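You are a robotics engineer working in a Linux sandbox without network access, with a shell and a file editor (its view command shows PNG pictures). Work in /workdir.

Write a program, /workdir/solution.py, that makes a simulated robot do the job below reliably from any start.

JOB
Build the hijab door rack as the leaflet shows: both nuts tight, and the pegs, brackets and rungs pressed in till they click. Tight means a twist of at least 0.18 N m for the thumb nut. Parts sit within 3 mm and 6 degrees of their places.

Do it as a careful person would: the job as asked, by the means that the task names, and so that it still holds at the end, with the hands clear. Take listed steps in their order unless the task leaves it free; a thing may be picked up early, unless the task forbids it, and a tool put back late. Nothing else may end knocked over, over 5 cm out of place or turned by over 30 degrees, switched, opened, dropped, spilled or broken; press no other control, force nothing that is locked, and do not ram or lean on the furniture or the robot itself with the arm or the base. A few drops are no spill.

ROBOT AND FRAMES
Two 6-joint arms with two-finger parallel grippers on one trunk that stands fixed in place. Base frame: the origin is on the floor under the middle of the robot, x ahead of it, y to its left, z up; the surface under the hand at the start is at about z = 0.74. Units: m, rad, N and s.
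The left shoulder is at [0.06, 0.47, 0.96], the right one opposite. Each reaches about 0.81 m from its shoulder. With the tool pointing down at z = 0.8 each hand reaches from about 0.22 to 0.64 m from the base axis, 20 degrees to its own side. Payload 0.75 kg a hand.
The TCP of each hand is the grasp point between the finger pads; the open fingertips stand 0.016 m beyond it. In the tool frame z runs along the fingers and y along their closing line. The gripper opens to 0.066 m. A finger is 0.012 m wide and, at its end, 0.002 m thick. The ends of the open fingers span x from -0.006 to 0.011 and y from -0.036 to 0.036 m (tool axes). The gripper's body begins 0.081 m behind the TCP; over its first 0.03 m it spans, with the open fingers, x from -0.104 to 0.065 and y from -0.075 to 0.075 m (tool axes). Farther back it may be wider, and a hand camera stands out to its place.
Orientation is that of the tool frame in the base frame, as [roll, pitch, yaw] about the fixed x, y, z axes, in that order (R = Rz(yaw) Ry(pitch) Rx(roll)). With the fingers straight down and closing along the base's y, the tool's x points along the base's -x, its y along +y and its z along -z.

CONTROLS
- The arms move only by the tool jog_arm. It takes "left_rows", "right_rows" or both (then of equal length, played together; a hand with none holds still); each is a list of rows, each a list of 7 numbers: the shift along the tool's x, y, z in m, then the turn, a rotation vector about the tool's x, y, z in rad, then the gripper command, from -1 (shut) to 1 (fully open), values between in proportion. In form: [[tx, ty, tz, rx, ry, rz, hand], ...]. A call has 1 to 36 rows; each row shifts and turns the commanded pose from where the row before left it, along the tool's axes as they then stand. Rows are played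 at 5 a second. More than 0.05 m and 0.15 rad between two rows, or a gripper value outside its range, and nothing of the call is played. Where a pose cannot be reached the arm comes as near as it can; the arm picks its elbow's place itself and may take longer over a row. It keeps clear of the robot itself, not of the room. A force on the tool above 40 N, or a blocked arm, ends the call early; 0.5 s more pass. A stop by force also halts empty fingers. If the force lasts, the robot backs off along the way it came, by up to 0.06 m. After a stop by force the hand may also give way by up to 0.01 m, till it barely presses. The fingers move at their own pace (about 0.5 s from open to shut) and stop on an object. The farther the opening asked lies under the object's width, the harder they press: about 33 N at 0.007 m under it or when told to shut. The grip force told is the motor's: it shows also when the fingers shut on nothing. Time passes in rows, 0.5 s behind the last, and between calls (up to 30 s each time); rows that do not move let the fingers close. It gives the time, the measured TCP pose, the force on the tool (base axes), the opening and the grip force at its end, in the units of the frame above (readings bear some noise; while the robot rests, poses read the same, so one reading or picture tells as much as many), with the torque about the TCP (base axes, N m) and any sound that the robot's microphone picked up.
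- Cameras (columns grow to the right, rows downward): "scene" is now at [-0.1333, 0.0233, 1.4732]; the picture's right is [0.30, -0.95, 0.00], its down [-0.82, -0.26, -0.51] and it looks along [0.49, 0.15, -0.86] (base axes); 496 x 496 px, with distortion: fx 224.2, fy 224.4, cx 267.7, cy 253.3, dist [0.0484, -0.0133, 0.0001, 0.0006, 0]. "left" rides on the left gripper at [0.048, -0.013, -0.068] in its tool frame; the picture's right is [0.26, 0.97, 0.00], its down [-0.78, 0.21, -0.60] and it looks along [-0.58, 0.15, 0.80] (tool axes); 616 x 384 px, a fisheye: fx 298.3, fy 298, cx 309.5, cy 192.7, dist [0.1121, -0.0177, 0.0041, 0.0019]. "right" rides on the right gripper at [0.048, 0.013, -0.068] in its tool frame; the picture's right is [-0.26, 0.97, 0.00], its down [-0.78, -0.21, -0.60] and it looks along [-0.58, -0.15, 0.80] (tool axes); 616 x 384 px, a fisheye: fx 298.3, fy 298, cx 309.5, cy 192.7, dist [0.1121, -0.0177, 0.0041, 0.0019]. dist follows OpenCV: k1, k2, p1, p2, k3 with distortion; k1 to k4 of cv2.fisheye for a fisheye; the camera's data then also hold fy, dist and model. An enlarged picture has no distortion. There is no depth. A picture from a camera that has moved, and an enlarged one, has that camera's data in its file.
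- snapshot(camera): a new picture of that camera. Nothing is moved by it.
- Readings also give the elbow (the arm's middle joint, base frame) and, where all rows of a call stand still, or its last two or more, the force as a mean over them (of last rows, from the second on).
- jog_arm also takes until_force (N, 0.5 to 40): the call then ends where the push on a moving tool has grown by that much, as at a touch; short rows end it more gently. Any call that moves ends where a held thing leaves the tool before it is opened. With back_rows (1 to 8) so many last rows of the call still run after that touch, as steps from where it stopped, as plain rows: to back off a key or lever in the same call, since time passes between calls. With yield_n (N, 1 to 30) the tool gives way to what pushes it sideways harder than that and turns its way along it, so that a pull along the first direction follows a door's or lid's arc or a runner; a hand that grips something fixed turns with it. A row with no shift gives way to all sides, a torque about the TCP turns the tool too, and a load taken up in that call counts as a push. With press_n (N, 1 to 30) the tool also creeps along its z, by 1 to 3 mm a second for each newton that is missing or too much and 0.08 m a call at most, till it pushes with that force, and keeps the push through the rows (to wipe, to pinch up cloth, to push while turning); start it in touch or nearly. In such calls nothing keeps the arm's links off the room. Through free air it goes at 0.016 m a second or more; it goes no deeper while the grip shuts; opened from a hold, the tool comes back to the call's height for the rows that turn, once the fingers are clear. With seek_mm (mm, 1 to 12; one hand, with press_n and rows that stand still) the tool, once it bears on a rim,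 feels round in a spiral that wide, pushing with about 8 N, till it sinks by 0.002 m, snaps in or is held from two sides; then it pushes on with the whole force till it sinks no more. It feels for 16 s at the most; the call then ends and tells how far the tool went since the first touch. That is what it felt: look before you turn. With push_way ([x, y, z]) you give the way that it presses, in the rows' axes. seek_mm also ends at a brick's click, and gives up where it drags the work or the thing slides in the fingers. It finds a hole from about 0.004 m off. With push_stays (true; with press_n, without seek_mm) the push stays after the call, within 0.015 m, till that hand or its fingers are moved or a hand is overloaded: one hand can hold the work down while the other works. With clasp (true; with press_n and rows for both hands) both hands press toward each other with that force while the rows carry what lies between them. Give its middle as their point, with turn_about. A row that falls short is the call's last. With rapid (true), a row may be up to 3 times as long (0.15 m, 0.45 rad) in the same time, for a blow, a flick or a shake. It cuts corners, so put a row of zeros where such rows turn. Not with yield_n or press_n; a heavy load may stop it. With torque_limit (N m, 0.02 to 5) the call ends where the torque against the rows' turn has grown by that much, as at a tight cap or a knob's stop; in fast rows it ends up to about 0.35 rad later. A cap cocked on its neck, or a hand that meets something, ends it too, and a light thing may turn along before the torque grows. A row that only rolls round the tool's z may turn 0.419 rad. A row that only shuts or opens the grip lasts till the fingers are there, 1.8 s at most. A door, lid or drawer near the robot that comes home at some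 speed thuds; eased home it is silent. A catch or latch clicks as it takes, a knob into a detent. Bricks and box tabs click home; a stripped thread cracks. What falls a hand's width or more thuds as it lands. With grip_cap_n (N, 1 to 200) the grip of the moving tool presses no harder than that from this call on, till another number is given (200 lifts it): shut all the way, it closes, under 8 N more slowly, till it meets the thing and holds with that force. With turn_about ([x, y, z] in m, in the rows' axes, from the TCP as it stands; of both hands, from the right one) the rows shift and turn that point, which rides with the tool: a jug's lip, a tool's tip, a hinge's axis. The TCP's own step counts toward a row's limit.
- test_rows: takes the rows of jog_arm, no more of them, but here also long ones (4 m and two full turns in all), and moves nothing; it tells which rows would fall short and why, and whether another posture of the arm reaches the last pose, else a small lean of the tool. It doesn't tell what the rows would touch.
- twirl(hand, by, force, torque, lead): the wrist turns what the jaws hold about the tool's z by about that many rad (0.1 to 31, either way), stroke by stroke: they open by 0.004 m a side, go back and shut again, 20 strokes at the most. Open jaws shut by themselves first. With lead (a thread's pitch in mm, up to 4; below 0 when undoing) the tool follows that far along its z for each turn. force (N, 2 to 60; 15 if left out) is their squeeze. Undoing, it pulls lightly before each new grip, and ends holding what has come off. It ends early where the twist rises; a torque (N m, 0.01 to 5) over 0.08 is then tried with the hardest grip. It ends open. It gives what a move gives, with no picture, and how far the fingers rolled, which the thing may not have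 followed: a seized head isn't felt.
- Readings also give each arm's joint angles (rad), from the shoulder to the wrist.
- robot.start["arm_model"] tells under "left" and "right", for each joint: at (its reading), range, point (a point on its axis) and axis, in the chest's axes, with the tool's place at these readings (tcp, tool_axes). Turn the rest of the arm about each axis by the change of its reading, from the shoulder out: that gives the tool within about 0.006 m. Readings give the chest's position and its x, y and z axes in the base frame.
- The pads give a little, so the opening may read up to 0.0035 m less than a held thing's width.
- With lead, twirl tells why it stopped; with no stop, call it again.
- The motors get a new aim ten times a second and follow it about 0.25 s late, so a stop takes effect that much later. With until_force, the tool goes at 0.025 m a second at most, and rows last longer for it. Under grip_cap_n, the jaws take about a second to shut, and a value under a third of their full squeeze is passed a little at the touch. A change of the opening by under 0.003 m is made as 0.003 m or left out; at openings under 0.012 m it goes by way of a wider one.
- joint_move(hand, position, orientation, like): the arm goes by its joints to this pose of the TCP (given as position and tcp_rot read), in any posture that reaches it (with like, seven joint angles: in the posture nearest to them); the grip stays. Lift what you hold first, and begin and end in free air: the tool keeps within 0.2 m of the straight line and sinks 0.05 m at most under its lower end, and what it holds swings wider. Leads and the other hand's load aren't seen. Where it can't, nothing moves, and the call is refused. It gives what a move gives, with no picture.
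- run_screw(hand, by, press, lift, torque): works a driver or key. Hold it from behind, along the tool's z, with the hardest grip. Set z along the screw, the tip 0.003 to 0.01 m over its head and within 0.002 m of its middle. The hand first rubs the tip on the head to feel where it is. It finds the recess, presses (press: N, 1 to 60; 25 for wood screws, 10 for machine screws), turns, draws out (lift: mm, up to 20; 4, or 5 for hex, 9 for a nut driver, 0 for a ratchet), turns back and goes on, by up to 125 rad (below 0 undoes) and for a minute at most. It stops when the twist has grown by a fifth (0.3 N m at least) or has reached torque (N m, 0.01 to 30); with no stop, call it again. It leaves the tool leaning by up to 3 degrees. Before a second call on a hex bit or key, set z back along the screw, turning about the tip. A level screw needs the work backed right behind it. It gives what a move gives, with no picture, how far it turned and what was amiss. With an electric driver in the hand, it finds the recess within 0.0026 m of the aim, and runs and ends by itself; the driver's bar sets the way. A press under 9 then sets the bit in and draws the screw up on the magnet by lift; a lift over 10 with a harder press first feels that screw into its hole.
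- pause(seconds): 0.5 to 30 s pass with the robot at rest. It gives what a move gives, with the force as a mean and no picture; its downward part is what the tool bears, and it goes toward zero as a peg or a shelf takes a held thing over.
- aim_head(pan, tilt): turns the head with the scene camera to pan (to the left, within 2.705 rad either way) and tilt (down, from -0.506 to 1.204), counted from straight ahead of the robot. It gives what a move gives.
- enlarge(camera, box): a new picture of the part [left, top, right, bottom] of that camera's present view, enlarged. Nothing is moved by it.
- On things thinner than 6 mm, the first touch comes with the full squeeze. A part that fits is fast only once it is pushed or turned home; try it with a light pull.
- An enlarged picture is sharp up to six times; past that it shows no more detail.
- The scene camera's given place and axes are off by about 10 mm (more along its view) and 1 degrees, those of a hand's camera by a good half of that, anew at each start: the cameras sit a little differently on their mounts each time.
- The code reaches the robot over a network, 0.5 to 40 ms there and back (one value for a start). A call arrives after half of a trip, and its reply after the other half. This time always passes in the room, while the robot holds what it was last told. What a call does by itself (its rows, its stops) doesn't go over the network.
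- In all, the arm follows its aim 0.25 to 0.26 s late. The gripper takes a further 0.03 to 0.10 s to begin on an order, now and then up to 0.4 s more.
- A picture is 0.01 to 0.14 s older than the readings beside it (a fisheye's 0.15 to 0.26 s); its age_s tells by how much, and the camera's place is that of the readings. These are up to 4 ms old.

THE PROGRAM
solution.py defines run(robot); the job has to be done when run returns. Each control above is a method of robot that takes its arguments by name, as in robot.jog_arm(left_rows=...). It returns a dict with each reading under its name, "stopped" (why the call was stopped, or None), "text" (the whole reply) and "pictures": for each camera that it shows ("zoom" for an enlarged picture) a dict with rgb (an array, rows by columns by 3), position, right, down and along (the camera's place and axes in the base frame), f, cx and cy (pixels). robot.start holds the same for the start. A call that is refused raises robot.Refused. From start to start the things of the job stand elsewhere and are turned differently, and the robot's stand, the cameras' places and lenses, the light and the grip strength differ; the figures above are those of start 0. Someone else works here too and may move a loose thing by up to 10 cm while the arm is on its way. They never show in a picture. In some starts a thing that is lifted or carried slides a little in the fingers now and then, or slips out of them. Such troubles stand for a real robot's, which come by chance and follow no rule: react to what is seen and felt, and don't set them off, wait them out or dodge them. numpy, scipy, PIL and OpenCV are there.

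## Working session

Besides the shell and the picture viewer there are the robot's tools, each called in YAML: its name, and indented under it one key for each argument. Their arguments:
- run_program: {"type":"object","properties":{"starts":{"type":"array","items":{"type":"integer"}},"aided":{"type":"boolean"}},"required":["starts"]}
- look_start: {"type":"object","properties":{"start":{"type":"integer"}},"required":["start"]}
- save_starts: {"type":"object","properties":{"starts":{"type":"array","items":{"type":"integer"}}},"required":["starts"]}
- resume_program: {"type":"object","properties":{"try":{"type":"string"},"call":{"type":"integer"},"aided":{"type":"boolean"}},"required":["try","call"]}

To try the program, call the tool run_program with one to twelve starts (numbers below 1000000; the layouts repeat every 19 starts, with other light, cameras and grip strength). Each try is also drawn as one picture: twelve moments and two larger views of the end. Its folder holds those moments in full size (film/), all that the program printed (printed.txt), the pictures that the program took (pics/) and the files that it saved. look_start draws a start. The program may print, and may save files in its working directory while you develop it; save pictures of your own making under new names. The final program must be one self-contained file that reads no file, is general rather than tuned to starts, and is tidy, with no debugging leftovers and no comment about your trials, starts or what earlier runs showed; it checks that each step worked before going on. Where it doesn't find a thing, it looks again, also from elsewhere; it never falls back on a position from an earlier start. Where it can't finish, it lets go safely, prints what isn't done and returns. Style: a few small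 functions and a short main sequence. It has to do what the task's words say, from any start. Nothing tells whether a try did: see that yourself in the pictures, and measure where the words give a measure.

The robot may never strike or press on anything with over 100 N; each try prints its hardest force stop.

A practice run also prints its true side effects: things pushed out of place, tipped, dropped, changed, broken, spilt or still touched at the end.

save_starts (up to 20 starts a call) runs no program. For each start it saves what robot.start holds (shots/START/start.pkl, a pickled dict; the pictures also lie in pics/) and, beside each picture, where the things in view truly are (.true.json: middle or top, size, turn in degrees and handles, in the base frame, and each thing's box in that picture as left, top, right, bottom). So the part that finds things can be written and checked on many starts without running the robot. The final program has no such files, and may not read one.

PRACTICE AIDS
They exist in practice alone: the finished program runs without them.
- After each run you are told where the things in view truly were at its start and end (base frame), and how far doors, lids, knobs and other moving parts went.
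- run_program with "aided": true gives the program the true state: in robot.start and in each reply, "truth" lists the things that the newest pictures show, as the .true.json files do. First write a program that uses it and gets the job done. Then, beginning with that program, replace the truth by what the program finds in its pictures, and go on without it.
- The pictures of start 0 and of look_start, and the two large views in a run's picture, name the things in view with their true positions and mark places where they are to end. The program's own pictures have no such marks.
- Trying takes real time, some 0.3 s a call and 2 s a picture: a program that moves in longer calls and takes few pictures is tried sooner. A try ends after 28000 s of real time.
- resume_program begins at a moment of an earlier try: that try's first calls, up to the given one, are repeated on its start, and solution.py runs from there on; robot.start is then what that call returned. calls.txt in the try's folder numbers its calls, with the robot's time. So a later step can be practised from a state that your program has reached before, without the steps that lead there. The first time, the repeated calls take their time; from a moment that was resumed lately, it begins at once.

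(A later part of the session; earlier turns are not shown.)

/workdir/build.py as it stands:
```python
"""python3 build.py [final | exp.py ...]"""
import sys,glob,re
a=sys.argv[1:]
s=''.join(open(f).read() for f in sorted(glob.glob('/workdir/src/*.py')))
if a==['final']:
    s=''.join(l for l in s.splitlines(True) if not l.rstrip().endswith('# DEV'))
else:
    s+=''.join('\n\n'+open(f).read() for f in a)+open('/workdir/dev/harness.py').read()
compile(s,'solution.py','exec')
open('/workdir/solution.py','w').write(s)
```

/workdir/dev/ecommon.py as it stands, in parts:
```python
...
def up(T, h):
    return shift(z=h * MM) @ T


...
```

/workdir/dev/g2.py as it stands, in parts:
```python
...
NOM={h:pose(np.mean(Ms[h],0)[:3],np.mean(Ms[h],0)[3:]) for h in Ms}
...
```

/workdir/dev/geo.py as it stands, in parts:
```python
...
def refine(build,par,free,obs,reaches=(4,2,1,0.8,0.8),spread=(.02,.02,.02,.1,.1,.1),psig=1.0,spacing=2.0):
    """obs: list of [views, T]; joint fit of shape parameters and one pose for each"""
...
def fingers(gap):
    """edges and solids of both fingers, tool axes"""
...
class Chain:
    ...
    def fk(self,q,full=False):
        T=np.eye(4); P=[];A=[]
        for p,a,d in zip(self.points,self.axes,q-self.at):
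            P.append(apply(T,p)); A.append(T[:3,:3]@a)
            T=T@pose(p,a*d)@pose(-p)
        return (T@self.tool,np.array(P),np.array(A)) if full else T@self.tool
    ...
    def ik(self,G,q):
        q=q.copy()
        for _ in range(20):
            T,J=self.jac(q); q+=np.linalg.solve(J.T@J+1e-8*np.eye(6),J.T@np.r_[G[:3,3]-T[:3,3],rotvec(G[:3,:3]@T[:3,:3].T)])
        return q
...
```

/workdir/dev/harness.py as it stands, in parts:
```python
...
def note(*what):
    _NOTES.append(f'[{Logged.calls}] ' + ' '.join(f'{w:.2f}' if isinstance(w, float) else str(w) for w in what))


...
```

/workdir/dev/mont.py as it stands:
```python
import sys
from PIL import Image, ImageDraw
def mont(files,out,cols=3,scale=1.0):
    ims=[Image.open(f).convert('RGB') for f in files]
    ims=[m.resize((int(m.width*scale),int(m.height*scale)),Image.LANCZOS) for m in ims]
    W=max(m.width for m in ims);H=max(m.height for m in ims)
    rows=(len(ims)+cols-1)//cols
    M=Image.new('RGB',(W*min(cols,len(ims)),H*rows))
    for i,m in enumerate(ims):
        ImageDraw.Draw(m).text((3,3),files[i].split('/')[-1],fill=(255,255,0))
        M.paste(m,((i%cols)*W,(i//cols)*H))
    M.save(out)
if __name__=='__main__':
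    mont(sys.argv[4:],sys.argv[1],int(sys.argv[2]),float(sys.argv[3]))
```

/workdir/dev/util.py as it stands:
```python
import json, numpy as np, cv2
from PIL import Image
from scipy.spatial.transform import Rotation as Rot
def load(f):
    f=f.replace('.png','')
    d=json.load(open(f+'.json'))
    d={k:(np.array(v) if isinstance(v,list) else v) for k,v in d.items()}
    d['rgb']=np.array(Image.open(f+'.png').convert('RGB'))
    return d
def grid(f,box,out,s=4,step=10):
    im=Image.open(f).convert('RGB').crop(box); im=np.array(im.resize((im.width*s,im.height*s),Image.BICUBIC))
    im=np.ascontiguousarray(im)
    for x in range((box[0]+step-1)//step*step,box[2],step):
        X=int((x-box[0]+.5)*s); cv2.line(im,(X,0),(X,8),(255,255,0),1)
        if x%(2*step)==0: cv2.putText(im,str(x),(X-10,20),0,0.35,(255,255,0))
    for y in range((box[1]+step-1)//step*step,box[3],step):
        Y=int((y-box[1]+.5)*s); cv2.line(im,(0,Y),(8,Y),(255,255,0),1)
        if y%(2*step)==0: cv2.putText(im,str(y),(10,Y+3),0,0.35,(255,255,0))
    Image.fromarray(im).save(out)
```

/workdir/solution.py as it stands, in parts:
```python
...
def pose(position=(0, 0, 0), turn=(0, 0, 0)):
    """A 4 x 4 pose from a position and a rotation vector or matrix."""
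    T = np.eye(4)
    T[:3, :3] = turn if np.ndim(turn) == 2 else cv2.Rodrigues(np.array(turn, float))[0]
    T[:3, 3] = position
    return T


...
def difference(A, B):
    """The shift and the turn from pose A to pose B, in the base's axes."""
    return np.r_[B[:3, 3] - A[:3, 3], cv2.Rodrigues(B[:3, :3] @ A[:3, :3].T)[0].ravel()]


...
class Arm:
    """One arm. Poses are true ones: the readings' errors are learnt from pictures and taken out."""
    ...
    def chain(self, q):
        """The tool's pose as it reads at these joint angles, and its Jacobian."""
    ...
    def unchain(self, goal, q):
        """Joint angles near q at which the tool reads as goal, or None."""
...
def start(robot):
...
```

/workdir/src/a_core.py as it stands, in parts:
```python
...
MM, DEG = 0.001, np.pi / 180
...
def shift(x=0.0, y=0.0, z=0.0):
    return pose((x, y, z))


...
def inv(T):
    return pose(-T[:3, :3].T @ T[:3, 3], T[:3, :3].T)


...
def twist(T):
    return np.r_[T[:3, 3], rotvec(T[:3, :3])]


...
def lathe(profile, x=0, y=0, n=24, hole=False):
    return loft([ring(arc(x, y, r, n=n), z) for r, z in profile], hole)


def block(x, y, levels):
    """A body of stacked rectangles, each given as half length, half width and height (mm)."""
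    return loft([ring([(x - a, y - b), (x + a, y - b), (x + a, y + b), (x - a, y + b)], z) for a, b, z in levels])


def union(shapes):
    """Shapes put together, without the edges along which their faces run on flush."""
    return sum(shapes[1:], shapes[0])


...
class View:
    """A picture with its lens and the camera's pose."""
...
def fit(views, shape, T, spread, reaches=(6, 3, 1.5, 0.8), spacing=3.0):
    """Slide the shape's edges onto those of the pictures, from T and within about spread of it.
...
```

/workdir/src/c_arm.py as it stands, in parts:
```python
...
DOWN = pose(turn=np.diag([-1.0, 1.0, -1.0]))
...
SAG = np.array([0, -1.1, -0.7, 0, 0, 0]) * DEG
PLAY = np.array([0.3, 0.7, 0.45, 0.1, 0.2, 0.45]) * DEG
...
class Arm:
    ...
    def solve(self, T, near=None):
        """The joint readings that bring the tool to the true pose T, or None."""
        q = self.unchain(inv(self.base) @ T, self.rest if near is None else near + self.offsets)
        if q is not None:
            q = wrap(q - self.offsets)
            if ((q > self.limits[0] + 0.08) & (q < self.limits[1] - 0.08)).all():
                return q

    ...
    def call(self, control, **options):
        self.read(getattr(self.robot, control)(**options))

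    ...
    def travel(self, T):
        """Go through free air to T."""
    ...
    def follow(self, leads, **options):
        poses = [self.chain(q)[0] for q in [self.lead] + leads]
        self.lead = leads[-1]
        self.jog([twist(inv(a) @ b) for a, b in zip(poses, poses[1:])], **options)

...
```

```bash
cd /workdir; tail -n +17 runs/012_start0/notes.txt | cut -c1-200; ls runs/012_start0
```

```text
[30] sight 0.88 492 [ 3.54  1.5  -1.65  0.23 -0.11 -0.01]
[35] see plate 0.97 172 [-1.78  0.19  0.59 -0.42  0.02  0.26]
[36] settle [-0.93 -0.36  0.52] [-0.   -0.1   0.02  0.08  0.32  0.01]
[37] at grasp [-0.59  0.59  1.01 -0.13 -0.23  0.05]
[38] gap 22.70 32.90 [-0.02  0.41  1.32 -0.11 -0.06  0.05]
[42] see plate_held 0.80 205 [-0.36 -0.49 -0.01  0.17  2.5   0.49]
[42] held [  20.61   -0.08    8.77  120.67 -121.32   -7.91]
[46] see plate_held 0.87 206 [-0.01 -0.06  0.1  -0.08 -0.38  0.04]
[46] frame 0.89 73 [-0.    0.1   0.04  0.   -0.08  0.17]
[47] settle [-1.05  0.22  0.66] [ 0.03 -0.25  0.31 -0.08 -0.1  -0.03]
[48] settle [-1.7   0.65  0.68] [-0.04 -0.25  0.29  0.05  0.13 -0.14]
[49] settle [ 0.55 -0.48  1.17] [-0.   -0.1  -0.11  0.13  0.13  0.1 ]
[50] settle [0.97 0.35 0.65] [-0.   -0.06 -0.06 -0.18 -0.08 -0.15]
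[51] settle [ 0.19 -0.26 -0.03] [-0.08 -0.02  0.05  0.38 -0.16 -0.39]
[53] frame 0.90 67 [-0.   -0.07 -0.03 -0.   -0.02  0.04]
[54] down [ 0.71  2.45 12.36  0.49  0.04 -0.39] [-0.8, 0.1, 7.6]
[55] down [ 1.03  2.11  5.29  0.61 -0.24  0.28] [-1.6, -0.1, 7.8]
[57] frame 0.57 96 [-0.32  0.82 -0.83 -0.03  0.01 -0.06]
[61] frame 0.57 158 [-1.3  -0.26 -0.83 -0.01 -0.01 -0.01]
[61] see plate_on 0.27 139 [ 1.21 -1.19 -1.37 -2.98  2.55 -5.45]
[66] see plate 0.97 171 [-1.03  0.2   0.23 -0.5   0.37  0.2 ]
[67] settle [-0.63  0.57 -0.97] [-0.02  0.15 -0.13 -0.16  0.21 -0.14]
[68] at grasp [-2.37  0.3  -2.54 -0.12 -0.64  0.07]
[69] gap 22.70 33.00 [-2.    0.3  -2.18 -0.17 -0.48  0.36]
[73] see plate_held 0.82 193 [-0.45 -0.26 -0.7   0.11  0.41 -0.26]
[73] held [  22.59   -0.03   12.83  121.72 -121.81  -10.84]
[77] see plate_held 0.87 192 [ 0.03 -0.15  0.27 -0.4  -0.63  0.07]
[77] frame 0.90 171 [ 2.37 -3.85  1.49  0.07 -0.07 -0.22]
[78] settle [3.32 0.68 2.16] [-0.3   0.27 -0.97  0.13  0.54 -0.52]
[79] settle [2.48 0.07 2.01] [-0.2  -0.3   0.2   0.07 -0.5  -0.18]
[80] settle [0.19 0.72 1.86] [-0.01 -0.42  0.47 -0.2  -0.14  0.37]
[81] settle [-0.5  -0.69  3.16] [ 0.04 -0.25 -0.12  0.17  0.33 -0.26]
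[82] settle [ 1.18 -1.17  2.87] [ 0.03 -0.29  0.02 -0.08 -0.23 -0.14]
[83] settle [-1.45  1.18 -0.04] [ 0.04  0.05 -0.1  -0.04  0.61  0.1 ]
[86] frame 0.89 165 [-0.39  0.23 -0.43  0.06 -0.05 -0.02]
[87] down [-1.78 -1.27  5.66 -0.57  0.34  0.48] [-5.1, 5.2, 2.2]
[88] down [-0.31  0.16 -0.12  0.05  0.14 -0.2 ] [2.5, -1.9, 5.9]
[90] frame 0.81 185 [-1.27 -0.04 -0.63  0.16  0.01 -0.09]
[94] frame 0.79 254 [ 0.45 -0.22  0.08  0.1   0.09  0.05]
[94] see plate_on 0.92 196 [ 0.81  0.05  1.43 -1.22 -1.99 -0.34]
calls.txt
film
film.png
k0030_state.pkl
k0061_state.pkl
k0094_state.pkl
log.pkl
notes.txt
pics
printed.txt
solution.py
v0004_sight.jpg
v0007_sight.jpg
v0010_sight.jpg
v0013_sight.jpg
v0016_sight.jpg
v0019_sight.jpg
v0023_sight.jpg
v0030_sight.jpg
v0035_plate.jpg
v0042_plate_held.jpg
v0046_frame.jpg
v0046_plate_held.jpg
v0053_frame.jpg
v0057_frame.jpg
v0061_frame.jpg
v0061_plate_on.jpg
v0066_plate.jpg
v0073_plate_held.jpg
v0077_frame.jpg
v0077_plate_held.jpg
v0086_frame.jpg
v0090_frame.jpg
v0094_frame.jpg
v0094_plate_on.jpg
```

```bash
cd /workdir/runs/012_start0; python3 ../../dev/mont.py ../../pics/m.png 2 0.7 v0035* v0053* v0057* v0061_p* v0086* v0094_p*
```

```text
(no output)
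```

View /workdir/pics/m.png

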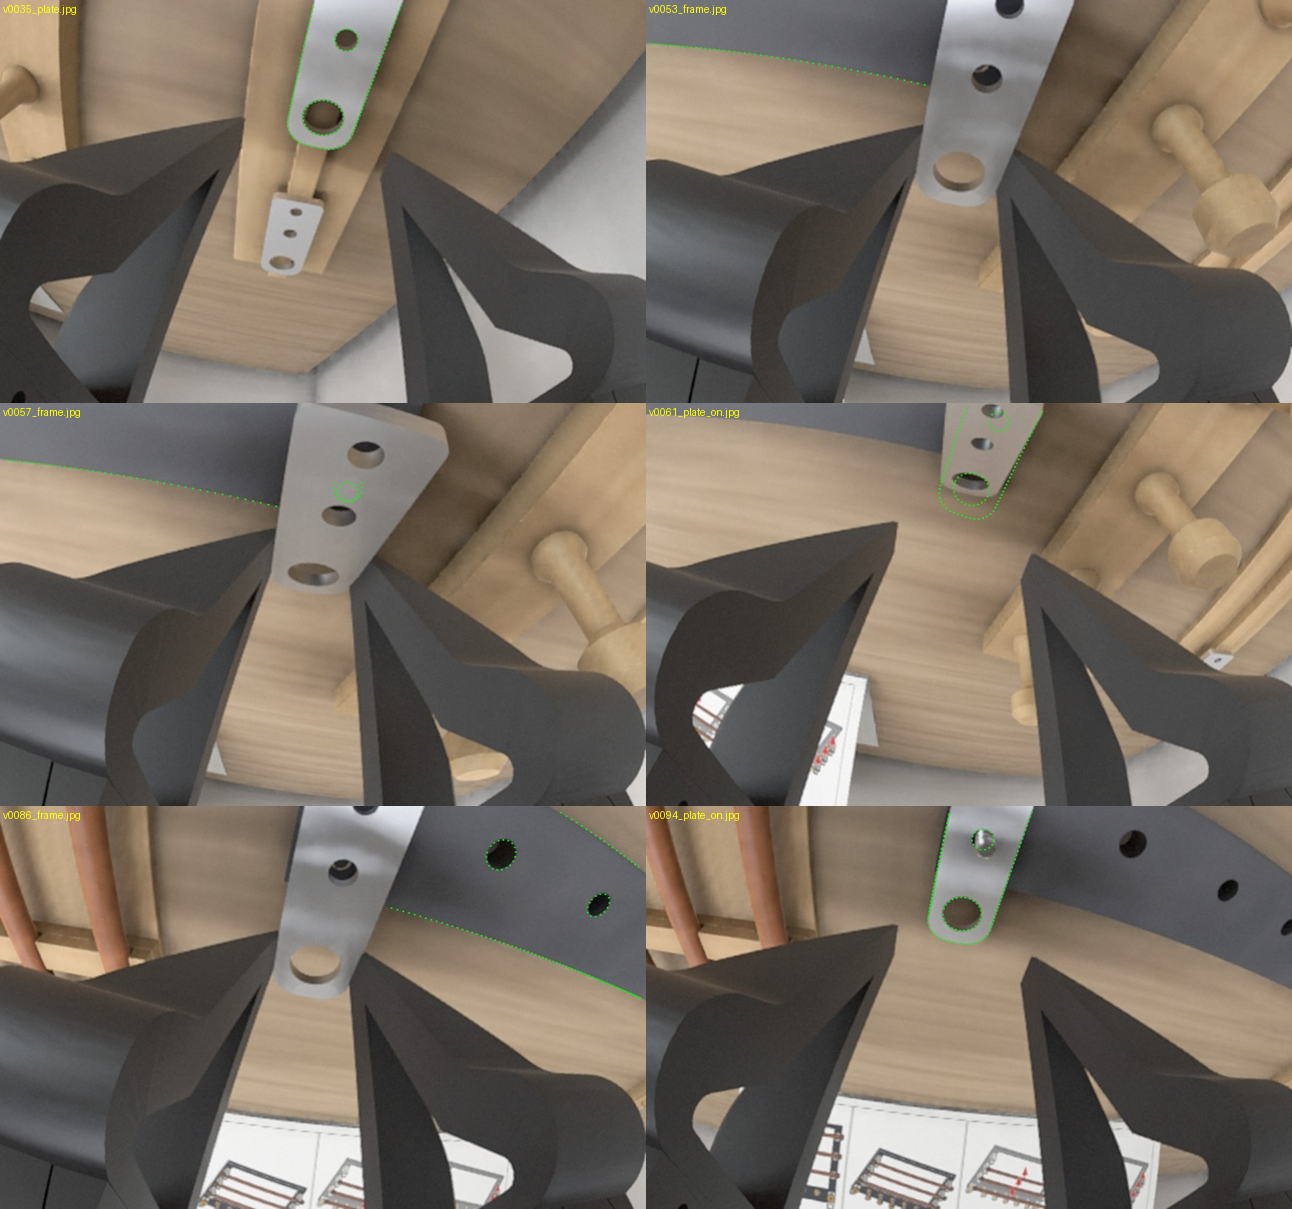

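```bash
cd /workdir; cat dev/g5.py | head -50; cat > dev/c1.py <<'E'
import sys,pickle; sys.path.insert(0,'dev')
from geo import *
np.set_printoptions(linewidth=200,suppress=True,precision=2)
out,_=pickle.load(open('dev/g5.pkl','rb'))
for key in out:
    D,F,am,cp,mountL=out[key]; ch=Chain({'arm_model':am,'chest position':cp},'left')
    for d in D: d['qr']=ch.ik(d['read'],d['q'])
    print(key,D[0].keys(),len(D),twist(F))
    def res(x): return np.r_[np.ravel([twist(inv(shift(*x[:3])@ch.fk(d['qr']+x[3:9]))@F@inv(d['T']))/[MM,MM,MM,.3*DEG,.3*DEG,.3*DEG] for d in D]),x/.1]
    X=least_squares(res,np.zeros(9),loss='soft_l1').x; r=res(X)[:-9].reshape(-1,6)
    print(X[:3]/MM,X[3:]/DEG,r.std(0))
    if key.endswith('t0'):
        for d,e in zip(D,r): print(d['read'][:3,3],d['qr'],e)
E
python3 dev/c1.py
```

```text
import sys,time,pickle; sys.path.insert(0,'dev')
from geo import *
from g2 import NOM
_,Ts=pickle.load(open('dev/g4.pkl','rb'))
S=frame(FP); out={}; allobs=[]
for run,F,Tm in (('008_start0',pose((.501,.216,.74),(0,0,-87*DEG)),Ts[0]),('008_start10',pose((.49,.227,.74),(0,0,-92*DEG)),Ts[2])):
    log=pickle.load(open(f'runs/{run}/log.pkl','rb')); mount=inv(Tm)@NOM['left']; D=[]; t=time.time()
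    for name,a,r in log:
        if 'left_finger_gap' in r: last=r
        if name=='mark' and a['hand']=='left': cmd=a['cmd']
        if name=='snapshot' and a['camera']=='left':
            v=View(r['pictures']['left'],mount); v.blinds=[(s,1*MM) for s in fingers(last['left_finger_gap']).solids]
            Tr=reading(last,'left'); 
            # frame in the tool's axes; guesses turn about the wrist
            pivot=shift(0,0,-.1); S2=S.at(inv(pivot)@inv(Tr)@F)
            T,m,n=locate(v,S2,pivot,[.006]*3+[.05]*3,count=6000,slack=7)
            T=T@inv(pivot)@inv(Tr)@F
            D.append(dict(read=Tr,q=joints(last,'left'),cmd=cmd,told=v.told,force=last['left_mean force'],torque=last['left_ft_torque'],m=m,n=n)); allobs.append([[v],T])
    print(time.time()-t,[round(d['m'],2) for d in D]); out[run]=(D,F,log[0][2]['arm_model'],log[0][2]['chest position'],mount)
good=[o for o,d in zip(allobs,out['008_start0'][0]+out['008_start10'][0]) if d['m']>.75]
par=refine(frame,FP,[k for k in FP if k not in ('W','sr','sc','sch','pr','pc','pch')],good[::2],reaches=(1.5,1,.8,.8))
S=frame(par)
for o,d in zip(allobs,out['008_start0'][0]+out['008_start10'][0]):
    d['T'],d['m'],d['n']=fit(o[0],S,o[1],[.02]*6,(1.5,.8,.8),2); d['info']=fit.last[0].T*fit.last[2]@fit.last[0]
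pickle.dump((out,par),open('dev/g5.pkl','wb'))
sheet([draw(allobs[i][0][0],[(S,allobs[i][1])],1) for i in (3,20,77)],'pics/m.png')
008_start0 dict_keys(['read', 'q', 'cmd', 'told', 'force', 'torque', 'm', 'n', 'T', 'info', 'qr']) 52 [ 0.5   0.22  0.74  0.    0.   -1.52]
[-1.54  3.55  1.04] [-0.96  0.44 -0.69  3.04  0.37 -4.97] [0.75 0.77 0.76 0.7  0.51 0.37]
[0.42 0.21 0.84] [ 0.64  0.48  1.63 -0.    1.06  0.64] [ 0.2  -0.44 -0.01  0.35 -0.04  0.54]
[0.42 0.21 0.84] [ 0.64  0.48  1.63 -0.    1.06  0.64] [ 0.13 -0.45  0.1   0.34 -0.33  0.32]
[0.42 0.2  0.84] [0.64 0.49 1.62 0.   1.06 0.64] [ 0.34 -0.53  0.22  0.1  -0.26  0.43]
[0.42 0.2  0.84] [ 0.64  0.49  1.62 -0.    1.06  0.64] [ 0.33 -0.3   0.21  0.61 -0.1   0.56]
[0.53 0.2  0.93] [ 0.52  0.73  0.88 -0.    1.55  0.53] [-0.72  0.48 -0.87  0.22  0.22 -0.08]
[0.39 0.34 0.9 ] [ 0.42 -0.02  2.19 -0.13  0.71  0.21] [ 1.57 -0.09  1.26  0.5  -0.47  0.35]
[0.35 0.15 0.96] [0.77 0.22 1.64 0.12 1.18 0.73] [ 0.44 -0.22 -0.58 -0.16 -0.29 -0.02]
[0.56 0.32 0.93] [0.29 0.67 1.   0.01 1.5  1.69] [-0.85 -0.04  0.44 -0.81 -0.61  0.09]
[0.46 0.15 0.97] [0.67 0.62 0.95 0.   1.61 0.68] [-1.57 -0.96 -0.9  -0.7   0.29 -0.66]
[0.55 0.21 0.94] [0.35 0.78 0.83 0.4  1.56 1.59] [ 0.44  0.43  0.34 -0.35 -0.97 -0.14]
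[0.55 0.21 0.94] [0.35 0.78 0.83 0.41 1.56 1.59] [ 0.15  0.22  0.2  -0.56 -0.99 -0.5 ]
[0.55 0.21 0.93] [0.35 0.78 0.84 0.4  1.56 1.61] [ 0.34  0.41  0.28 -0.33 -0.88 -0.47]
[0.49 0.12 0.91] [ 0.68  0.84  0.75 -0.    1.58  0.69] [-1.61 -1.2  -0.59 -0.46  0.3  -0.95]
[0.54 0.28 0.95] [ 0.32  0.61  1.03  0.13  1.55 -0.59] [ 0.11  1.18  0.56  1.02 -0.   -0.14]
[0.46 0.36 0.95] [0.22 0.22 1.65 0.1  1.24 0.18] [-0.58  2.1   1.04  0.84  0.78  0.32]
[0.49 0.24 0.87] [ 0.49  0.57  1.37 -0.    1.23 -0.6 ] [-0.54  0.99  0.19  1.39 -0.44  0.42]
[0.35 0.2  0.89] [ 0.87  0.37  1.68 -0.25  1.28  0.95] [-0.06 -0.1  -0.84 -0.2  -0.64 -0.15]
[0.47 0.31 0.92] [0.32 0.29 1.65 0.13 1.12 1.58] [-0.82  1.22  1.43 -1.74 -0.29  1.  ]
[0.47 0.31 0.93] [0.31 0.28 1.65 0.14 1.11 1.58] [-1.01 -0.38  0.72 -1.71 -0.27 -0.27]
[0.47 0.31 0.93] [0.32 0.28 1.66 0.13 1.12 1.59] [-1.29 -0.05  0.5  -1.36  0.25 -0.01]
[0.41 0.24 0.87] [0.58 0.35 1.75 0.   1.05 0.59] [ 0.22  0.12  0.47  0.53 -0.16  0.51]
[0.51 0.22 0.89] [ 0.7   0.58  1.38 -0.54  1.18  0.32] [-0.94  1.1  -0.03  0.64 -0.47 -0.09]
[0.4  0.33 0.87] [0.38 0.17 2.04 0.   0.84 0.38] [ 0.92  0.65  1.65  0.77 -0.11  0.41]
[0.54 0.32 0.94] [ 0.31  0.55  1.18  0.01  1.44 -0.44] [-0.06  1.78  0.87  1.3   0.19  0.28]
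[0.31 0.12 0.95] [ 1.07  0.24  1.66 -0.28  1.2   1.16] [-0.46 -0.25 -1.04 -0.16 -0.86 -0.38]
[0.34 0.24 0.88] [ 0.82  0.19  1.97 -0.29  1.03 -0.12] [-0.47 -0.64 -0.17  0.17 -0.54 -0.01]
[0.34 0.24 0.88] [ 0.82  0.19  1.98 -0.29  1.02 -0.13] [-0.35 -0.47  0.01  0.36 -0.61 -0.07]
[0.34 0.24 0.88] [ 0.82  0.19  1.99 -0.29  1.01 -0.12] [-0.39 -0.55 -0.07  0.33 -0.35 -0.26]
[0.56 0.35 0.95] [0.24 0.62 1.02 0.   1.52 0.23] [-2.06  2.22  1.11  0.95  1.16  0.36]
[0.33 0.19 0.87] [ 0.91  0.26  1.89 -0.24  0.98  0.33] [-0.5  -0.55 -0.5   0.01 -0.25  0.11]
[0.38 0.09 0.96] [ 0.88  0.66  0.92 -0.01  1.72  0.87] [ 0.27 -1.09 -1.16 -0.76 -0.6  -0.61]
[0.42 0.3  0.88] [ 0.44  0.28  1.82  0.    1.07 -0.82] [-0.13 -0.23  0.67  0.78 -0.44  0.11]
[0.36 0.21 0.93] [ 0.87  0.3   1.66 -0.31  1.35  0.96] [-0.05  0.73 -1.06  0.13 -0.52  0.07]
[0.34 0.2  0.91] [ 0.9   0.33  1.67 -0.24  1.36 -0.28] [ 0.09 -0.21 -0.76  0.12 -0.59 -0.62]
[0.34 0.19 0.91] [ 0.9   0.34  1.66 -0.23  1.37 -0.29] [ 0.21 -0.32 -0.89  0.14 -0.68  0.04]
[0.33 0.2  0.91] [ 0.91  0.34  1.68 -0.24  1.36 -0.27] [-0.06 -0.11 -0.81  0.08 -0.79 -0.21]
[0.55 0.28 0.87] [0.37 0.72 1.09 0.   1.36 0.36] [-0.74  0.4   0.03  0.15  0.26 -0.01]
[0.48 0.28 0.86] [ 0.47  0.7   1.2  -0.11  1.57  1.73] [ 0.19  0.08 -0.41 -0.6  -1.2  -0.59]
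[0.49 0.31 0.88] [ 0.25  0.26  1.95  0.53  0.59 -0.15] [ 0.23 -0.49  1.24  0.57  1.09  0.15]
[0.37 0.26 0.93] [0.6  0.16 1.8  0.   1.21 0.82] [ 0.83  0.74 -0.03  0.09 -0.27  0.27]
[0.37 0.26 0.97] [ 0.54 -0.03  1.95  0.08  1.01  0.51] [ 1.12  0.34  0.18  0.07 -0.27 -0.05]
[0.35 0.15 0.93] [ 0.85  0.34  1.56 -0.02  1.27  0.97] [ 0.39  0.14 -0.9   0.09 -0.39 -0.05]
[0.35 0.14 0.93] [ 0.85  0.34  1.55 -0.02  1.27  0.97] [ 0.28  0.09 -0.81  0.15 -0.41  0.02]
[0.35 0.15 0.92] [ 0.86  0.36  1.56 -0.03  1.27  0.99] [-0.1   0.1  -1.05  0.29 -0.27 -0.05]
[0.36 0.34 0.9 ] [ 0.42  0.05  2.07 -0.    1.04  0.41] [ 1.51  1.07  1.62  0.8  -0.6   0.3 ]
[0.34 0.24 0.91] [ 0.73  0.19  1.84 -0.08  1.2  -0.62] [-0.46 -0.86  0.18  0.25 -0.46 -0.35]
[0.34 0.22 0.92] [ 0.8   0.19  1.83 -0.15  1.17  0.86] [ 0.41  0.33 -0.73  0.05 -0.41 -0.1 ]
[0.35 0.23 0.91] [ 0.7   0.17  1.85 -0.    1.14 -0.5 ] [-0.35 -0.96  0.14  0.38 -0.19 -0.27]
[0.48 0.16 0.95] [0.61 0.45 1.31 0.11 1.17 0.56] [-1.2  -0.82  0.42 -0.62  0.44 -0.25]
[0.41 0.18 0.98] [ 0.58  0.31  1.43  0.27  1.37 -0.85] [ 0.68  0.83 -0.77  1.13 -1.22  0.01]
[0.41 0.18 0.98] [ 0.57  0.31  1.43  0.27  1.38 -0.87] [ 1.12  1.22 -1.03  1.58 -1.16  0.35]
[0.41 0.18 0.99] [ 0.58  0.29  1.45  0.27  1.37 -0.86] [ 0.26  0.23 -0.4   1.01 -1.03  0.28]
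008_start10 dict_keys(['read', 'q', 'cmd', 'told', 'force', 'torque', 'm', 'n', 'T', 'info', 'qr']) 52 [ 0.49  0.23  0.74 -0.   -0.   -1.61]
[-1.53  1.29  2.74] [-1.02  0.21  0.01  2.64 -0.19  1.93] [0.52 0.87 0.5  0.82 0.39 0.29]
```

```bash
cd /workdir; cat > dev/c2.py <<'E'
import sys,pickle; sys.path.insert(0,'/workdir')
from solution import *
out,_=pickle.load(open('dev/g5.pkl','rb'))
class Rb: start=pickle.load(open('/workdir/shots/0/start.pkl','rb'))
A=Arm(Rb,'left')
def fk(q,E=None):
    T=np.eye(4)
    for k,(s,a) in enumerate(zip(A.screws,q-A.rest)):
        if E is not None: T=T@E[k]
        T=T+T@s@(np.sin(a)*np.eye(4)+(1-np.cos(a))*s)
    return T@A.tip
def grav(q):
    T,J=A.chain(q); return J[2]*1.0
sh=np.array([.06,.47,.96])
def about(p,x): return shift(*p)@pose(x[:3],x[3:6])@shift(*-p)
models={
 'off':(6,lambda x,d:fk(d['qr']+x)),
 'off+xyz':(9,lambda x,d:shift(*x[6:9])@fk(d['qr']+x[:6])),
 'off+base':(12,lambda x,d:about(sh,x[6:12])@fk(d['qr']+x[:6])),
 'off+base+tool':(18,lambda x,d:about(sh,x[6:12])@fk(d['qr']+x[:6])@pose(x[12:15],x[15:18])),
 'off+xyz+tool':(15,lambda x,d:shift(*x[6:9])@fk(d['qr']+x[:6])@pose(x[9:12],x[12:15])),
 'off+xyz+gain':(15,lambda x,d:shift(*x[6:9])@fk(d['qr']+x[:6]+x[9:15]*(d['qr']-A.rest))),
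 'off+xyz+grav':(15,lambda x,d:shift(*x[6:9])@fk(d['qr']+x[:6]+x[9:15]*d['g'])),
 'off+xyz+play':(15,lambda x,d:shift(*x[6:9])@fk(d['qr']+x[:6]+x[9:15]*d['s'])),
 'off+base+gain':(18,lambda x,d:about(sh,x[6:12])@fk(d['qr']+x[:6]+x[12:18]*(d['qr']-A.rest))),
 'off+base+play':(18,lambda x,d:about(sh,x[6:12])@fk(d['qr']+x[:6]+x[12:18]*d['s'])),
 'off+base+grav':(18,lambda x,d:about(sh,x[6:12])@fk(d['qr']+x[:6]+x[12:18]*d['g'])),
 'off+base+scale':(13,lambda x,d:about(sh,x[6:12])@fk(d['qr']+x[:6])@pose(x[12]*(d['T'][:3,2]*(d['T'][:3,2]@(d['T'][:3,3]-[.047,-.012,-.067]))))),
}
for key in out:
    D,F,am,cp,mountL=out[key]; prev=A.rest
    for d in D:
        d['qr']=A.unchain(d['read'],d['q']); d['g']=grav(d['qr']); d['s']=np.sign(d['qr']-prev); prev=d['qr']; d['W']=F@inv(d['T'])
    for name,(n,f) in models.items():
        def res(x): return np.r_[np.ravel([difference(f(x,d),d['W'])/[MM,MM,MM,.3*DEG,.3*DEG,.3*DEG] for d in D]),x/.05]
        X=least_squares(res,np.zeros(n),loss='soft_l1').x; r=res(X)[:-n].reshape(-1,6)
        print(f'{name:15s}',r.std(0),' '.join(f'{v*1000:.1f}' for v in X))
E
python3 dev/c2.py
```

```text
off             [0.93 0.96 0.84 0.7  0.68 0.38] -21.3 -2.7 0.9 52.9 4.8 -91.3
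off+xyz         [0.78 0.73 0.79 0.67 0.6  0.37] -16.9 8.0 -12.2 53.1 6.4 -86.9 -1.6 3.6 1.2
off+base        [0.82 0.66 0.42 0.64 0.46 0.33] -8.1 7.6 -11.5 47.3 7.7 -84.5 -1.6 3.1 0.4 -6.6 2.1 8.1
off+base+tool   [0.84 0.7  0.43 0.38 0.36 0.33] -8.2 8.4 -12.0 48.4 10.3 -42.5 -1.3 3.0 0.1 -6.2 1.9 8.2 -0.1 -0.0 -0.5 0.6 -4.0 42.5
off+xyz+tool    [0.78 0.77 0.76 0.38 0.51 0.37] -16.3 8.5 -12.4 53.3 9.5 -43.2 -1.1 3.4 0.2 -0.1 0.1 -1.1 1.8 -4.3 43.2
off+xyz+gain    [0.69 0.61 0.74 0.65 0.61 0.46] -17.0 -0.3 -10.1 52.8 10.9 -86.5 -0.6 2.9 -0.7 5.0 6.1 3.7 -1.1 1.4 0.4
off+xyz+grav    [0.8  0.72 0.78 0.65 0.58 0.36] -16.8 6.1 -13.7 53.2 6.5 -86.9 -1.4 3.5 1.0 -0.0 -2.5 -7.9 -10.0 -18.7 0.0
off+xyz+play    [0.76 0.71 0.77 0.68 0.59 0.38] -16.6 8.5 -12.7 53.1 6.5 -86.6 -1.6 3.7 1.2 0.3 -0.3 -0.0 0.2 -0.4 0.0
off+base+gain   [0.6  0.56 0.34 0.65 0.46 0.4 ] -7.6 8.8 -13.9 45.8 12.5 -82.8 -1.6 3.4 0.2 -8.6 1.2 7.6 3.1 4.7 7.5 -1.3 7.5 0.1
off+base+play   [0.8  0.64 0.41 0.64 0.47 0.35] -8.0 7.8 -11.8 47.3 7.7 -84.2 -1.5 3.2 0.4 -6.4 2.3 8.0 0.3 -0.3 0.1 0.3 -0.1 0.0
off+base+grav   [0.78 0.64 0.38 0.65 0.49 0.33] -7.7 15.6 -11.2 46.3 6.8 -83.3 -1.7 3.5 1.0 -8.0 1.5 7.7 -0.0 9.9 5.5 -13.2 -1.7 0.1
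off+base+scale  [0.82 0.66 0.4  0.64 0.46 0.33] -8.1 8.0 -11.1 47.1 7.2 -84.4 -1.6 3.0 -0.5 -6.8 2.0 8.1 -4.2
off             [0.8  0.97 0.62 0.74 0.57 0.27] -18.3 -5.2 4.8 46.0 1.3 33.5
off+xyz         [0.71 0.73 0.51 0.75 0.57 0.3 ] -17.7 3.7 0.1 46.0 -2.9 33.9 -1.5 1.3 2.7
off+base        [0.74 0.73 0.47 0.67 0.48 0.31] -9.0 12.3 0.1 45.2 -3.5 33.8 -1.7 1.2 2.9 -5.7 -6.3 9.0
off+base+tool   [0.69 0.79 0.48 0.42 0.39 0.31] -8.9 12.9 0.6 47.0 -1.3 16.7 -1.1 1.3 2.0 -6.0 -6.9 8.9 -0.2 -0.2 -1.0 -0.6 -3.9 -16.7
off+xyz+tool    [0.66 0.79 0.52 0.56 0.46 0.31] -17.5 3.6 0.5 48.0 -0.8 16.8 -0.9 1.5 1.8 -0.2 -0.1 -1.0 -0.7 -3.8 -16.8
off+xyz+gain    [0.49 0.59 0.5  0.73 0.52 0.42] -17.7 -5.4 1.8 45.8 3.2 34.4 -0.5 0.6 0.7 6.7 8.0 5.5 2.2 3.9 0.3
off+xyz+grav    [0.71 0.72 0.51 0.75 0.57 0.3 ] -17.7 4.6 0.6 46.0 -3.0 33.9 -1.6 1.4 2.8 -0.0 1.0 3.4 5.1 -4.3 0.1
off+xyz+play    [0.69 0.72 0.5  0.74 0.56 0.32] -17.6 3.3 0.2 46.1 -2.6 34.0 -1.4 1.3 2.6 0.5 -0.1 0.0 0.5 -0.1 0.3
off+base+gain   [0.49 0.63 0.43 0.64 0.43 0.4 ] -8.6 6.6 1.4 44.1 2.9 35.2 -0.7 0.7 1.3 -7.4 -7.5 8.6 6.1 7.5 6.6 -2.1 6.5 0.3
off+base+play   [0.71 0.73 0.46 0.67 0.48 0.33] -8.9 11.9 0.4 45.2 -3.2 33.9 -1.5 1.2 2.7 -5.7 -6.4 8.9 0.5 -0.1 0.1 0.1 -0.1 0.3
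off+base+grav   [0.72 0.73 0.46 0.67 0.49 0.31] -8.7 16.7 0.9 44.7 -4.0 34.6 -1.7 1.4 3.2 -6.9 -7.2 8.7 -0.0 4.9 4.1 -15.4 0.4 0.1
off+base+scale  [0.74 0.73 0.46 0.67 0.47 0.32] -9.0 12.6 0.4 45.0 -3.9 33.9 -1.7 1.2 2.2 -5.9 -6.4 9.0 -3.4
```

```bash
cd /workdir; python3 dev/mont.py pics/m.png 5 0.4 runs/005_start0/pics/*_zoom.png runs/006_start0/pics/*_zoom.png
```

```text
(no output)
```

View /workdir/pics/m.png

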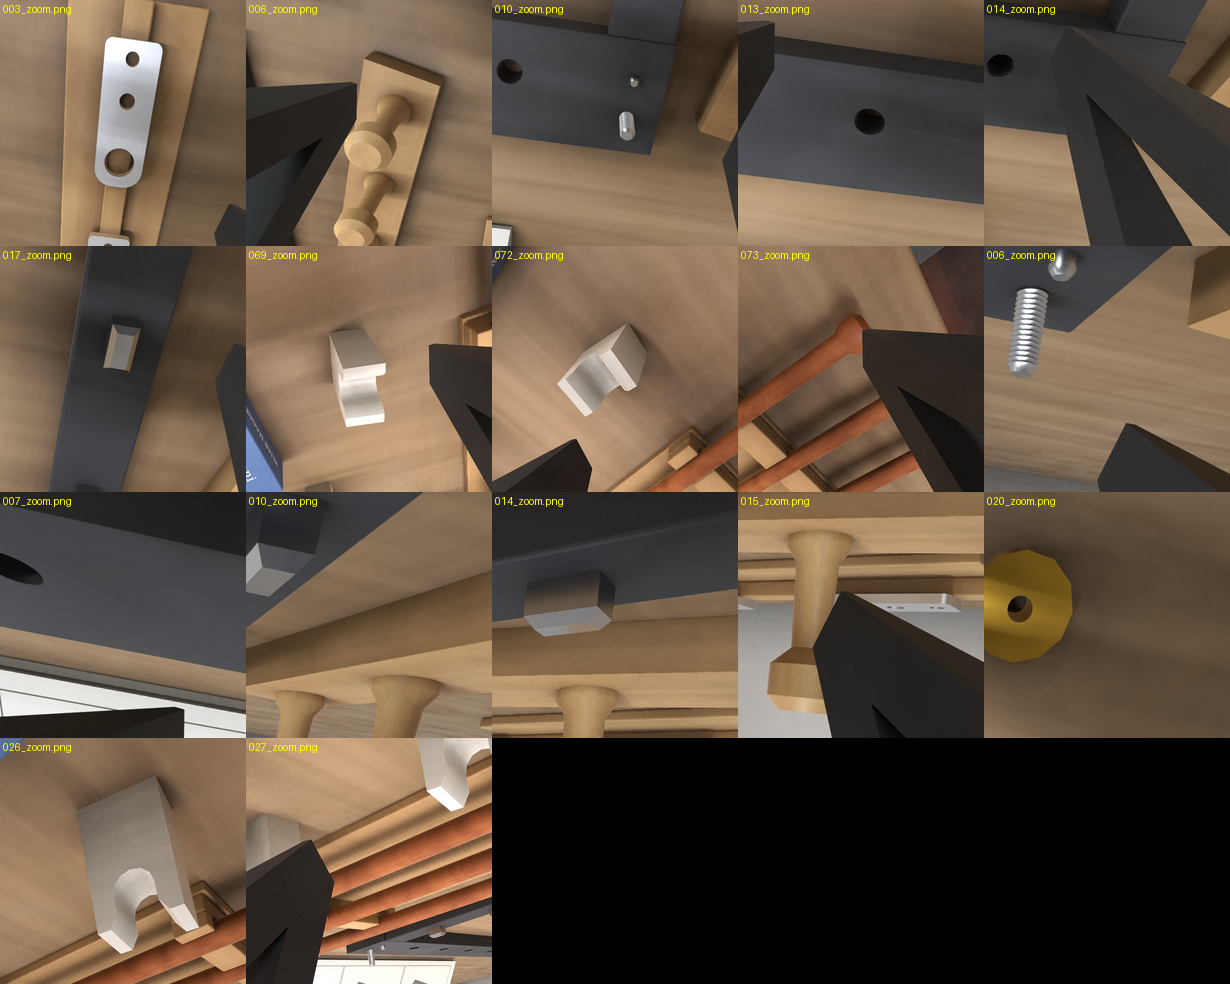

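```bash
cd /workdir; cat > dev/c3.py <<'E'
import sys,time,pickle; sys.path.insert(0,'dev')
from geo import *
from g2 import NOM
_,Ts=pickle.load(open('dev/g4.pkl','rb'))
out,_=pickle.load(open('dev/g5.pkl','rb'))
P=dict(W=164,y1=135,y0=85,H=14,xo=163,xi=137,Hr=14,yn=-135,ym=-120,Hn=14,z0=0,hy=105.5,hp=50,hr=5.15,sx=150,sy=118,sr=3,sH=30,sc=.9,sch=1.5,py=101,pr=2.5,pH=19,pc=.9,pch=1.6,tx=150,ty=-29.5,tp=65,ta=3.85,tb=6.9,tH=22,tc=1.55,tch=2)
def box(x0,x1,y0,y1,z0,z1): return block((x0+x1)/2,(y0+y1)/2,[(abs(x1-x0)/2,(y1-y0)/2,z) for z in (z0,z1)])
def frame2(p):
    g=type('g',(),p)
    S=[box(-g.W,g.W,g.y0,g.y1,g.z0,g.H),box(-g.xi,g.xi,g.yn,g.ym,g.z0,g.Hn)]+[box(s*g.xi,s*g.xo,g.yn,g.y0,g.z0,g.Hr) for s in (-1,1)]
    # drop seams
    def mid(e): return (e[:,0]+e[:,1])/2/MM
    m=mid(S[1].edges); S[1].edges=S[1].edges[np.abs(m[:,0])<100]
    for k in (2,3):
        m=mid(S[k].edges); S[k].edges=S[k].edges[m[:,1]<60]
    S+=[lathe([(g.hr,0),(g.hr,g.H)],k*g.hp,g.hy,hole=True) for k in range(-2,3)]
    for s in (-1,1):
        S+=[lathe([(g.sr,g.H),(g.sr,g.sH-g.sch),(g.sr-g.sc,g.sH)],s*g.sx,g.sy),lathe([(g.pr,g.H),(g.pr,g.pH-g.pch),(g.pr-g.pc,g.pH)],s*g.sx,g.py)]
        S+=[block(s*g.tx,g.ty+k*g.tp,[(g.ta,g.tb,g.Hr),(g.ta,g.tb,g.tH-g.tch),(g.ta-g.tc,g.tb-g.tc,g.tH)]) for k in (-1,0,1)]
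    return union(S)
if __name__=='__main__':
  obs=[]
  for run in out:
    D,F,am,cp,mount=out[run]; log=pickle.load(open(f'runs/{run}/log.pkl','rb')); k=0
    for name,a,r in log:
        if 'left_finger_gap' in r: last=r
        if name=='snapshot' and a['camera']=='left':
            v=View(r['pictures']['left'],mount); v.blinds=[(s,1*MM) for s in fingers(last['left_finger_gap']).solids]
            obs.append([[v],D[k]['T'].copy(),D[k]]); k+=1
  good=[o[:2] for o in obs if o[2]['m']>.75][::2]
  par=refine(frame2,P,[k for k in P if k not in ('hp','y1','H','sr','sc','sch','pr','pc','pch')],good,reaches=(2,1.5,1,.8,.6,.6,.6))
  S=frame2(par)
  for o in obs: o[2]['T'],o[2]['m'],o[2]['n']=fit(o[0],S,o[1],[.02]*6,(2,1.5,.8,.8),2)
  print(np.mean([o[2]['m'] for o in obs]))
  pickle.dump((out,par),open('dev/g6.pkl','wb'))
E
time python3 dev/c3.py; sed -i 's/g5.pkl/g6.pkl/' dev/c2.py; python3 dev/c2.py | grep -E 'off\+base'
```

```text
rms 0.3 inl 0.74 W=163.80(0.13) y0=85.01(0.05) xo=162.83(0.12) xi=137.01(0.10) Hr=13.45(0.05) yn=-134.68(0.19) ym=-119.90(0.18) Hn=13.83(0.09) z0=0.79(0.04) hy=105.20(0.06) hr=4.54(0.03) sx=150.39(0.13) sy=118.79(0.13) sH=28.72(0.20) py=102.44(0.19) pH=15.67(0.25) tx=149.95(0.11) ty=-29.85(0.13) tp=65.16(0.06) ta=3.69(0.03) tb=6.52(0.03) tH=18.79(0.70) tc=0.66(0.99) tch=-1.09(0.70)
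0.8822068591200364
off+base        [0.52 0.52 0.34 0.48 0.47 0.28] -8.7 2.9 -11.1 46.6 11.4 -85.0 -0.9 2.1 -2.9 -5.9 0.8 8.7
off+base+tool   [0.48 0.42 0.3  0.34 0.34 0.28] -8.4 3.7 -10.3 47.9 13.0 -42.5 -0.7 1.9 -3.0 -5.7 -0.2 8.4 -0.6 0.3 -0.4 0.8 -3.4 42.5
off+base+gain   [0.51 0.52 0.34 0.48 0.45 0.28] -8.6 6.0 -11.0 46.2 11.4 -84.8 -1.1 2.2 -2.3 -6.9 -0.3 8.6 -0.7 -0.8 0.7 -1.9 3.6 -0.0
off+base+play   [0.51 0.5  0.34 0.47 0.47 0.27] -8.7 2.8 -11.0 46.6 11.1 -85.1 -1.0 2.0 -2.8 -5.7 1.0 8.7 -0.1 -0.2 -0.2 0.2 0.0 -0.2
off+base+grav   [0.52 0.51 0.34 0.47 0.47 0.28] -8.6 3.5 -11.4 46.5 11.3 -84.9 -0.8 2.0 -2.9 -6.4 0.2 8.6 -0.0 0.3 -2.2 -8.6 11.0 0.0
off+base+scale  [0.52 0.52 0.34 0.48 0.47 0.28] -8.7 2.8 -11.2 46.6 11.5 -85.0 -0.9 2.1 -2.7 -5.9 0.8 8.7 0.9
off+base        [0.42 0.55 0.41 0.48 0.53 0.25] -9.7 11.1 -1.4 44.6 1.1 32.9 -1.5 0.4 -0.6 -6.8 -9.6 9.7
off+base+tool   [0.44 0.42 0.4  0.31 0.41 0.26] -9.4 11.4 -0.3 46.5 2.7 16.4 -1.1 0.6 -1.2 -7.0 -10.3 9.4 -0.6 0.1 -0.8 -0.6 -3.6 -16.4
off+base+gain   [0.43 0.56 0.4  0.46 0.48 0.26] -9.7 8.9 2.0 44.6 2.1 32.8 -0.7 -0.1 -1.1 -7.7 -11.1 9.7 2.1 1.1 -0.3 -2.5 2.3 0.3
off+base+play   [0.41 0.53 0.42 0.48 0.54 0.25] -9.7 10.8 -1.3 44.7 0.9 32.8 -1.5 0.4 -0.5 -6.6 -9.3 9.7 0.0 -0.2 -0.2 0.3 -0.0 0.0
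off+base+grav   [0.42 0.55 0.4  0.47 0.52 0.25] -9.6 11.5 -3.5 44.8 0.9 32.8 -1.3 0.4 -0.6 -7.2 -10.5 9.6 0.0 -0.1 -9.4 -10.0 14.9 0.0
off+base+scale  [0.42 0.55 0.4  0.48 0.53 0.25] -9.7 10.9 -1.6 44.7 1.4 32.9 -1.5 0.5 -0.2 -6.7 -9.6 9.7 2.0
real	0m19.172s
user	0m27.043s
sys	0m1.500s
```

```bash
cd /workdir; cat > dev/e3.py <<'E'
def run(robot):
    L = Arm(robot, 'left')
    for p in [(.47, .07, .82), (.3, .37, .82)]:
        T = shift(*p) @ DOWN
        L.travel(up(T, 30))
        q = L.solve(T, L.q)
        for name, d, rows in [('a', [.6, -1, .6, 1.5, 1, 1.5], 1), ('b', [1.2, -2, 1.2, 2, 1.5, 2], 1), ('c', [1.2, -2, 1.2, 2, 1.5, 2], 3), ('d', [0, -1, 0, 0, 1, 0], 1)]:
            d = np.array(d) * DEG
            way = -np.sign(d)
            lead = q + SAG + PLAY * way
            for k in range(5):
                back = lead + d - 2 * PLAY * way
                L.follow([back, back] + [back + (lead - back) * (i + 1) / rows for i in range(rows)])
                a = L.q
                L.call('pause', seconds=.5)
                note(name, (a - q) / DEG, (L.q - q) / DEG, difference(T, L.tool)[:3] / MM)
E
python3 build.py dev/ecommon.py dev/e3.py
```

```text
(no output)
```

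run_program:
  starts: [0]

```text
start 0: the program ran to its end; ended at 95 s after 82 calls; force stops 0; side effects: none; picture: runs/013_start0/film.png
truly, at the start (base frame, m): rack frame middle [0.501, 0.216, 0.755], turned -87.0 degrees; hanging plate middle [0.499, 0.559, 0.755], turned -85.0 degrees; hanging plate middle [0.596, 0.568, 0.755], turned -85.0 degrees; rung bracket middle [0.448, -0.211, 0.761], turned -89.0 degrees; rung bracket middle [0.359, -0.174, 0.761], turned -100.0 degrees; rung bracket middle [0.494, -0.184, 0.761], turned -83.0 degrees; rung bracket middle [0.483, -0.146, 0.761], turned -86.0 degrees; rung bracket middle [0.612, -0.178, 0.761], turned -90.0 degrees; rung bracket middle [0.554, -0.183, 0.761], turned -98.0 degrees; rung middle [0.455, -0.009, 0.759], turned 1.0 degrees; rung middle [0.456, -0.057, 0.759], turned 1.0 degrees; rung middle [0.456, -0.105, 0.759], turned 1.0 degrees; scarf peg middle [0.379, 0.457, 0.773], turned 82.0 degrees; scarf peg middle [0.432, 0.45, 0.773], turned 82.0 degrees; scarf peg middle [0.486, 0.442, 0.773], turned 82.0 degrees; scarf peg middle [0.539, 0.435, 0.773], turned 82.0 degrees
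truly, at the end (base frame, m): rack frame middle [0.501, 0.216, 0.755], turned -87.0 degrees; hanging plate middle [0.499, 0.559, 0.755], turned -85.0 degrees; hanging plate middle [0.596, 0.568, 0.755], turned -85.0 degrees; rung bracket middle [0.448, -0.211, 0.761], turned -89.0 degrees; rung bracket middle [0.359, -0.174, 0.761], turned -100.0 degrees; rung bracket middle [0.494, -0.184, 0.761], turned -83.0 degrees; rung bracket middle [0.483, -0.146, 0.761], turned -86.0 degrees; rung bracket middle [0.612, -0.178, 0.761], turned -90.0 degrees; rung bracket middle [0.554, -0.183, 0.761], turned -98.0 degrees; rung middle [0.455, -0.009, 0.759], turned 1.0 degrees; rung middle [0.456, -0.057, 0.759], turned 1.0 degrees; rung middle [0.456, -0.105, 0.759], turned 1.0 degrees; scarf peg middle [0.379, 0.457, 0.773], turned 82.0 degrees; scarf peg middle [0.432, 0.45, 0.773], turned 82.0 degrees; scarf peg middle [0.486, 0.442, 0.773], turned 82.0 degrees; scarf peg middle [0.539, 0.435, 0.773], turned 82.0 degrees
```

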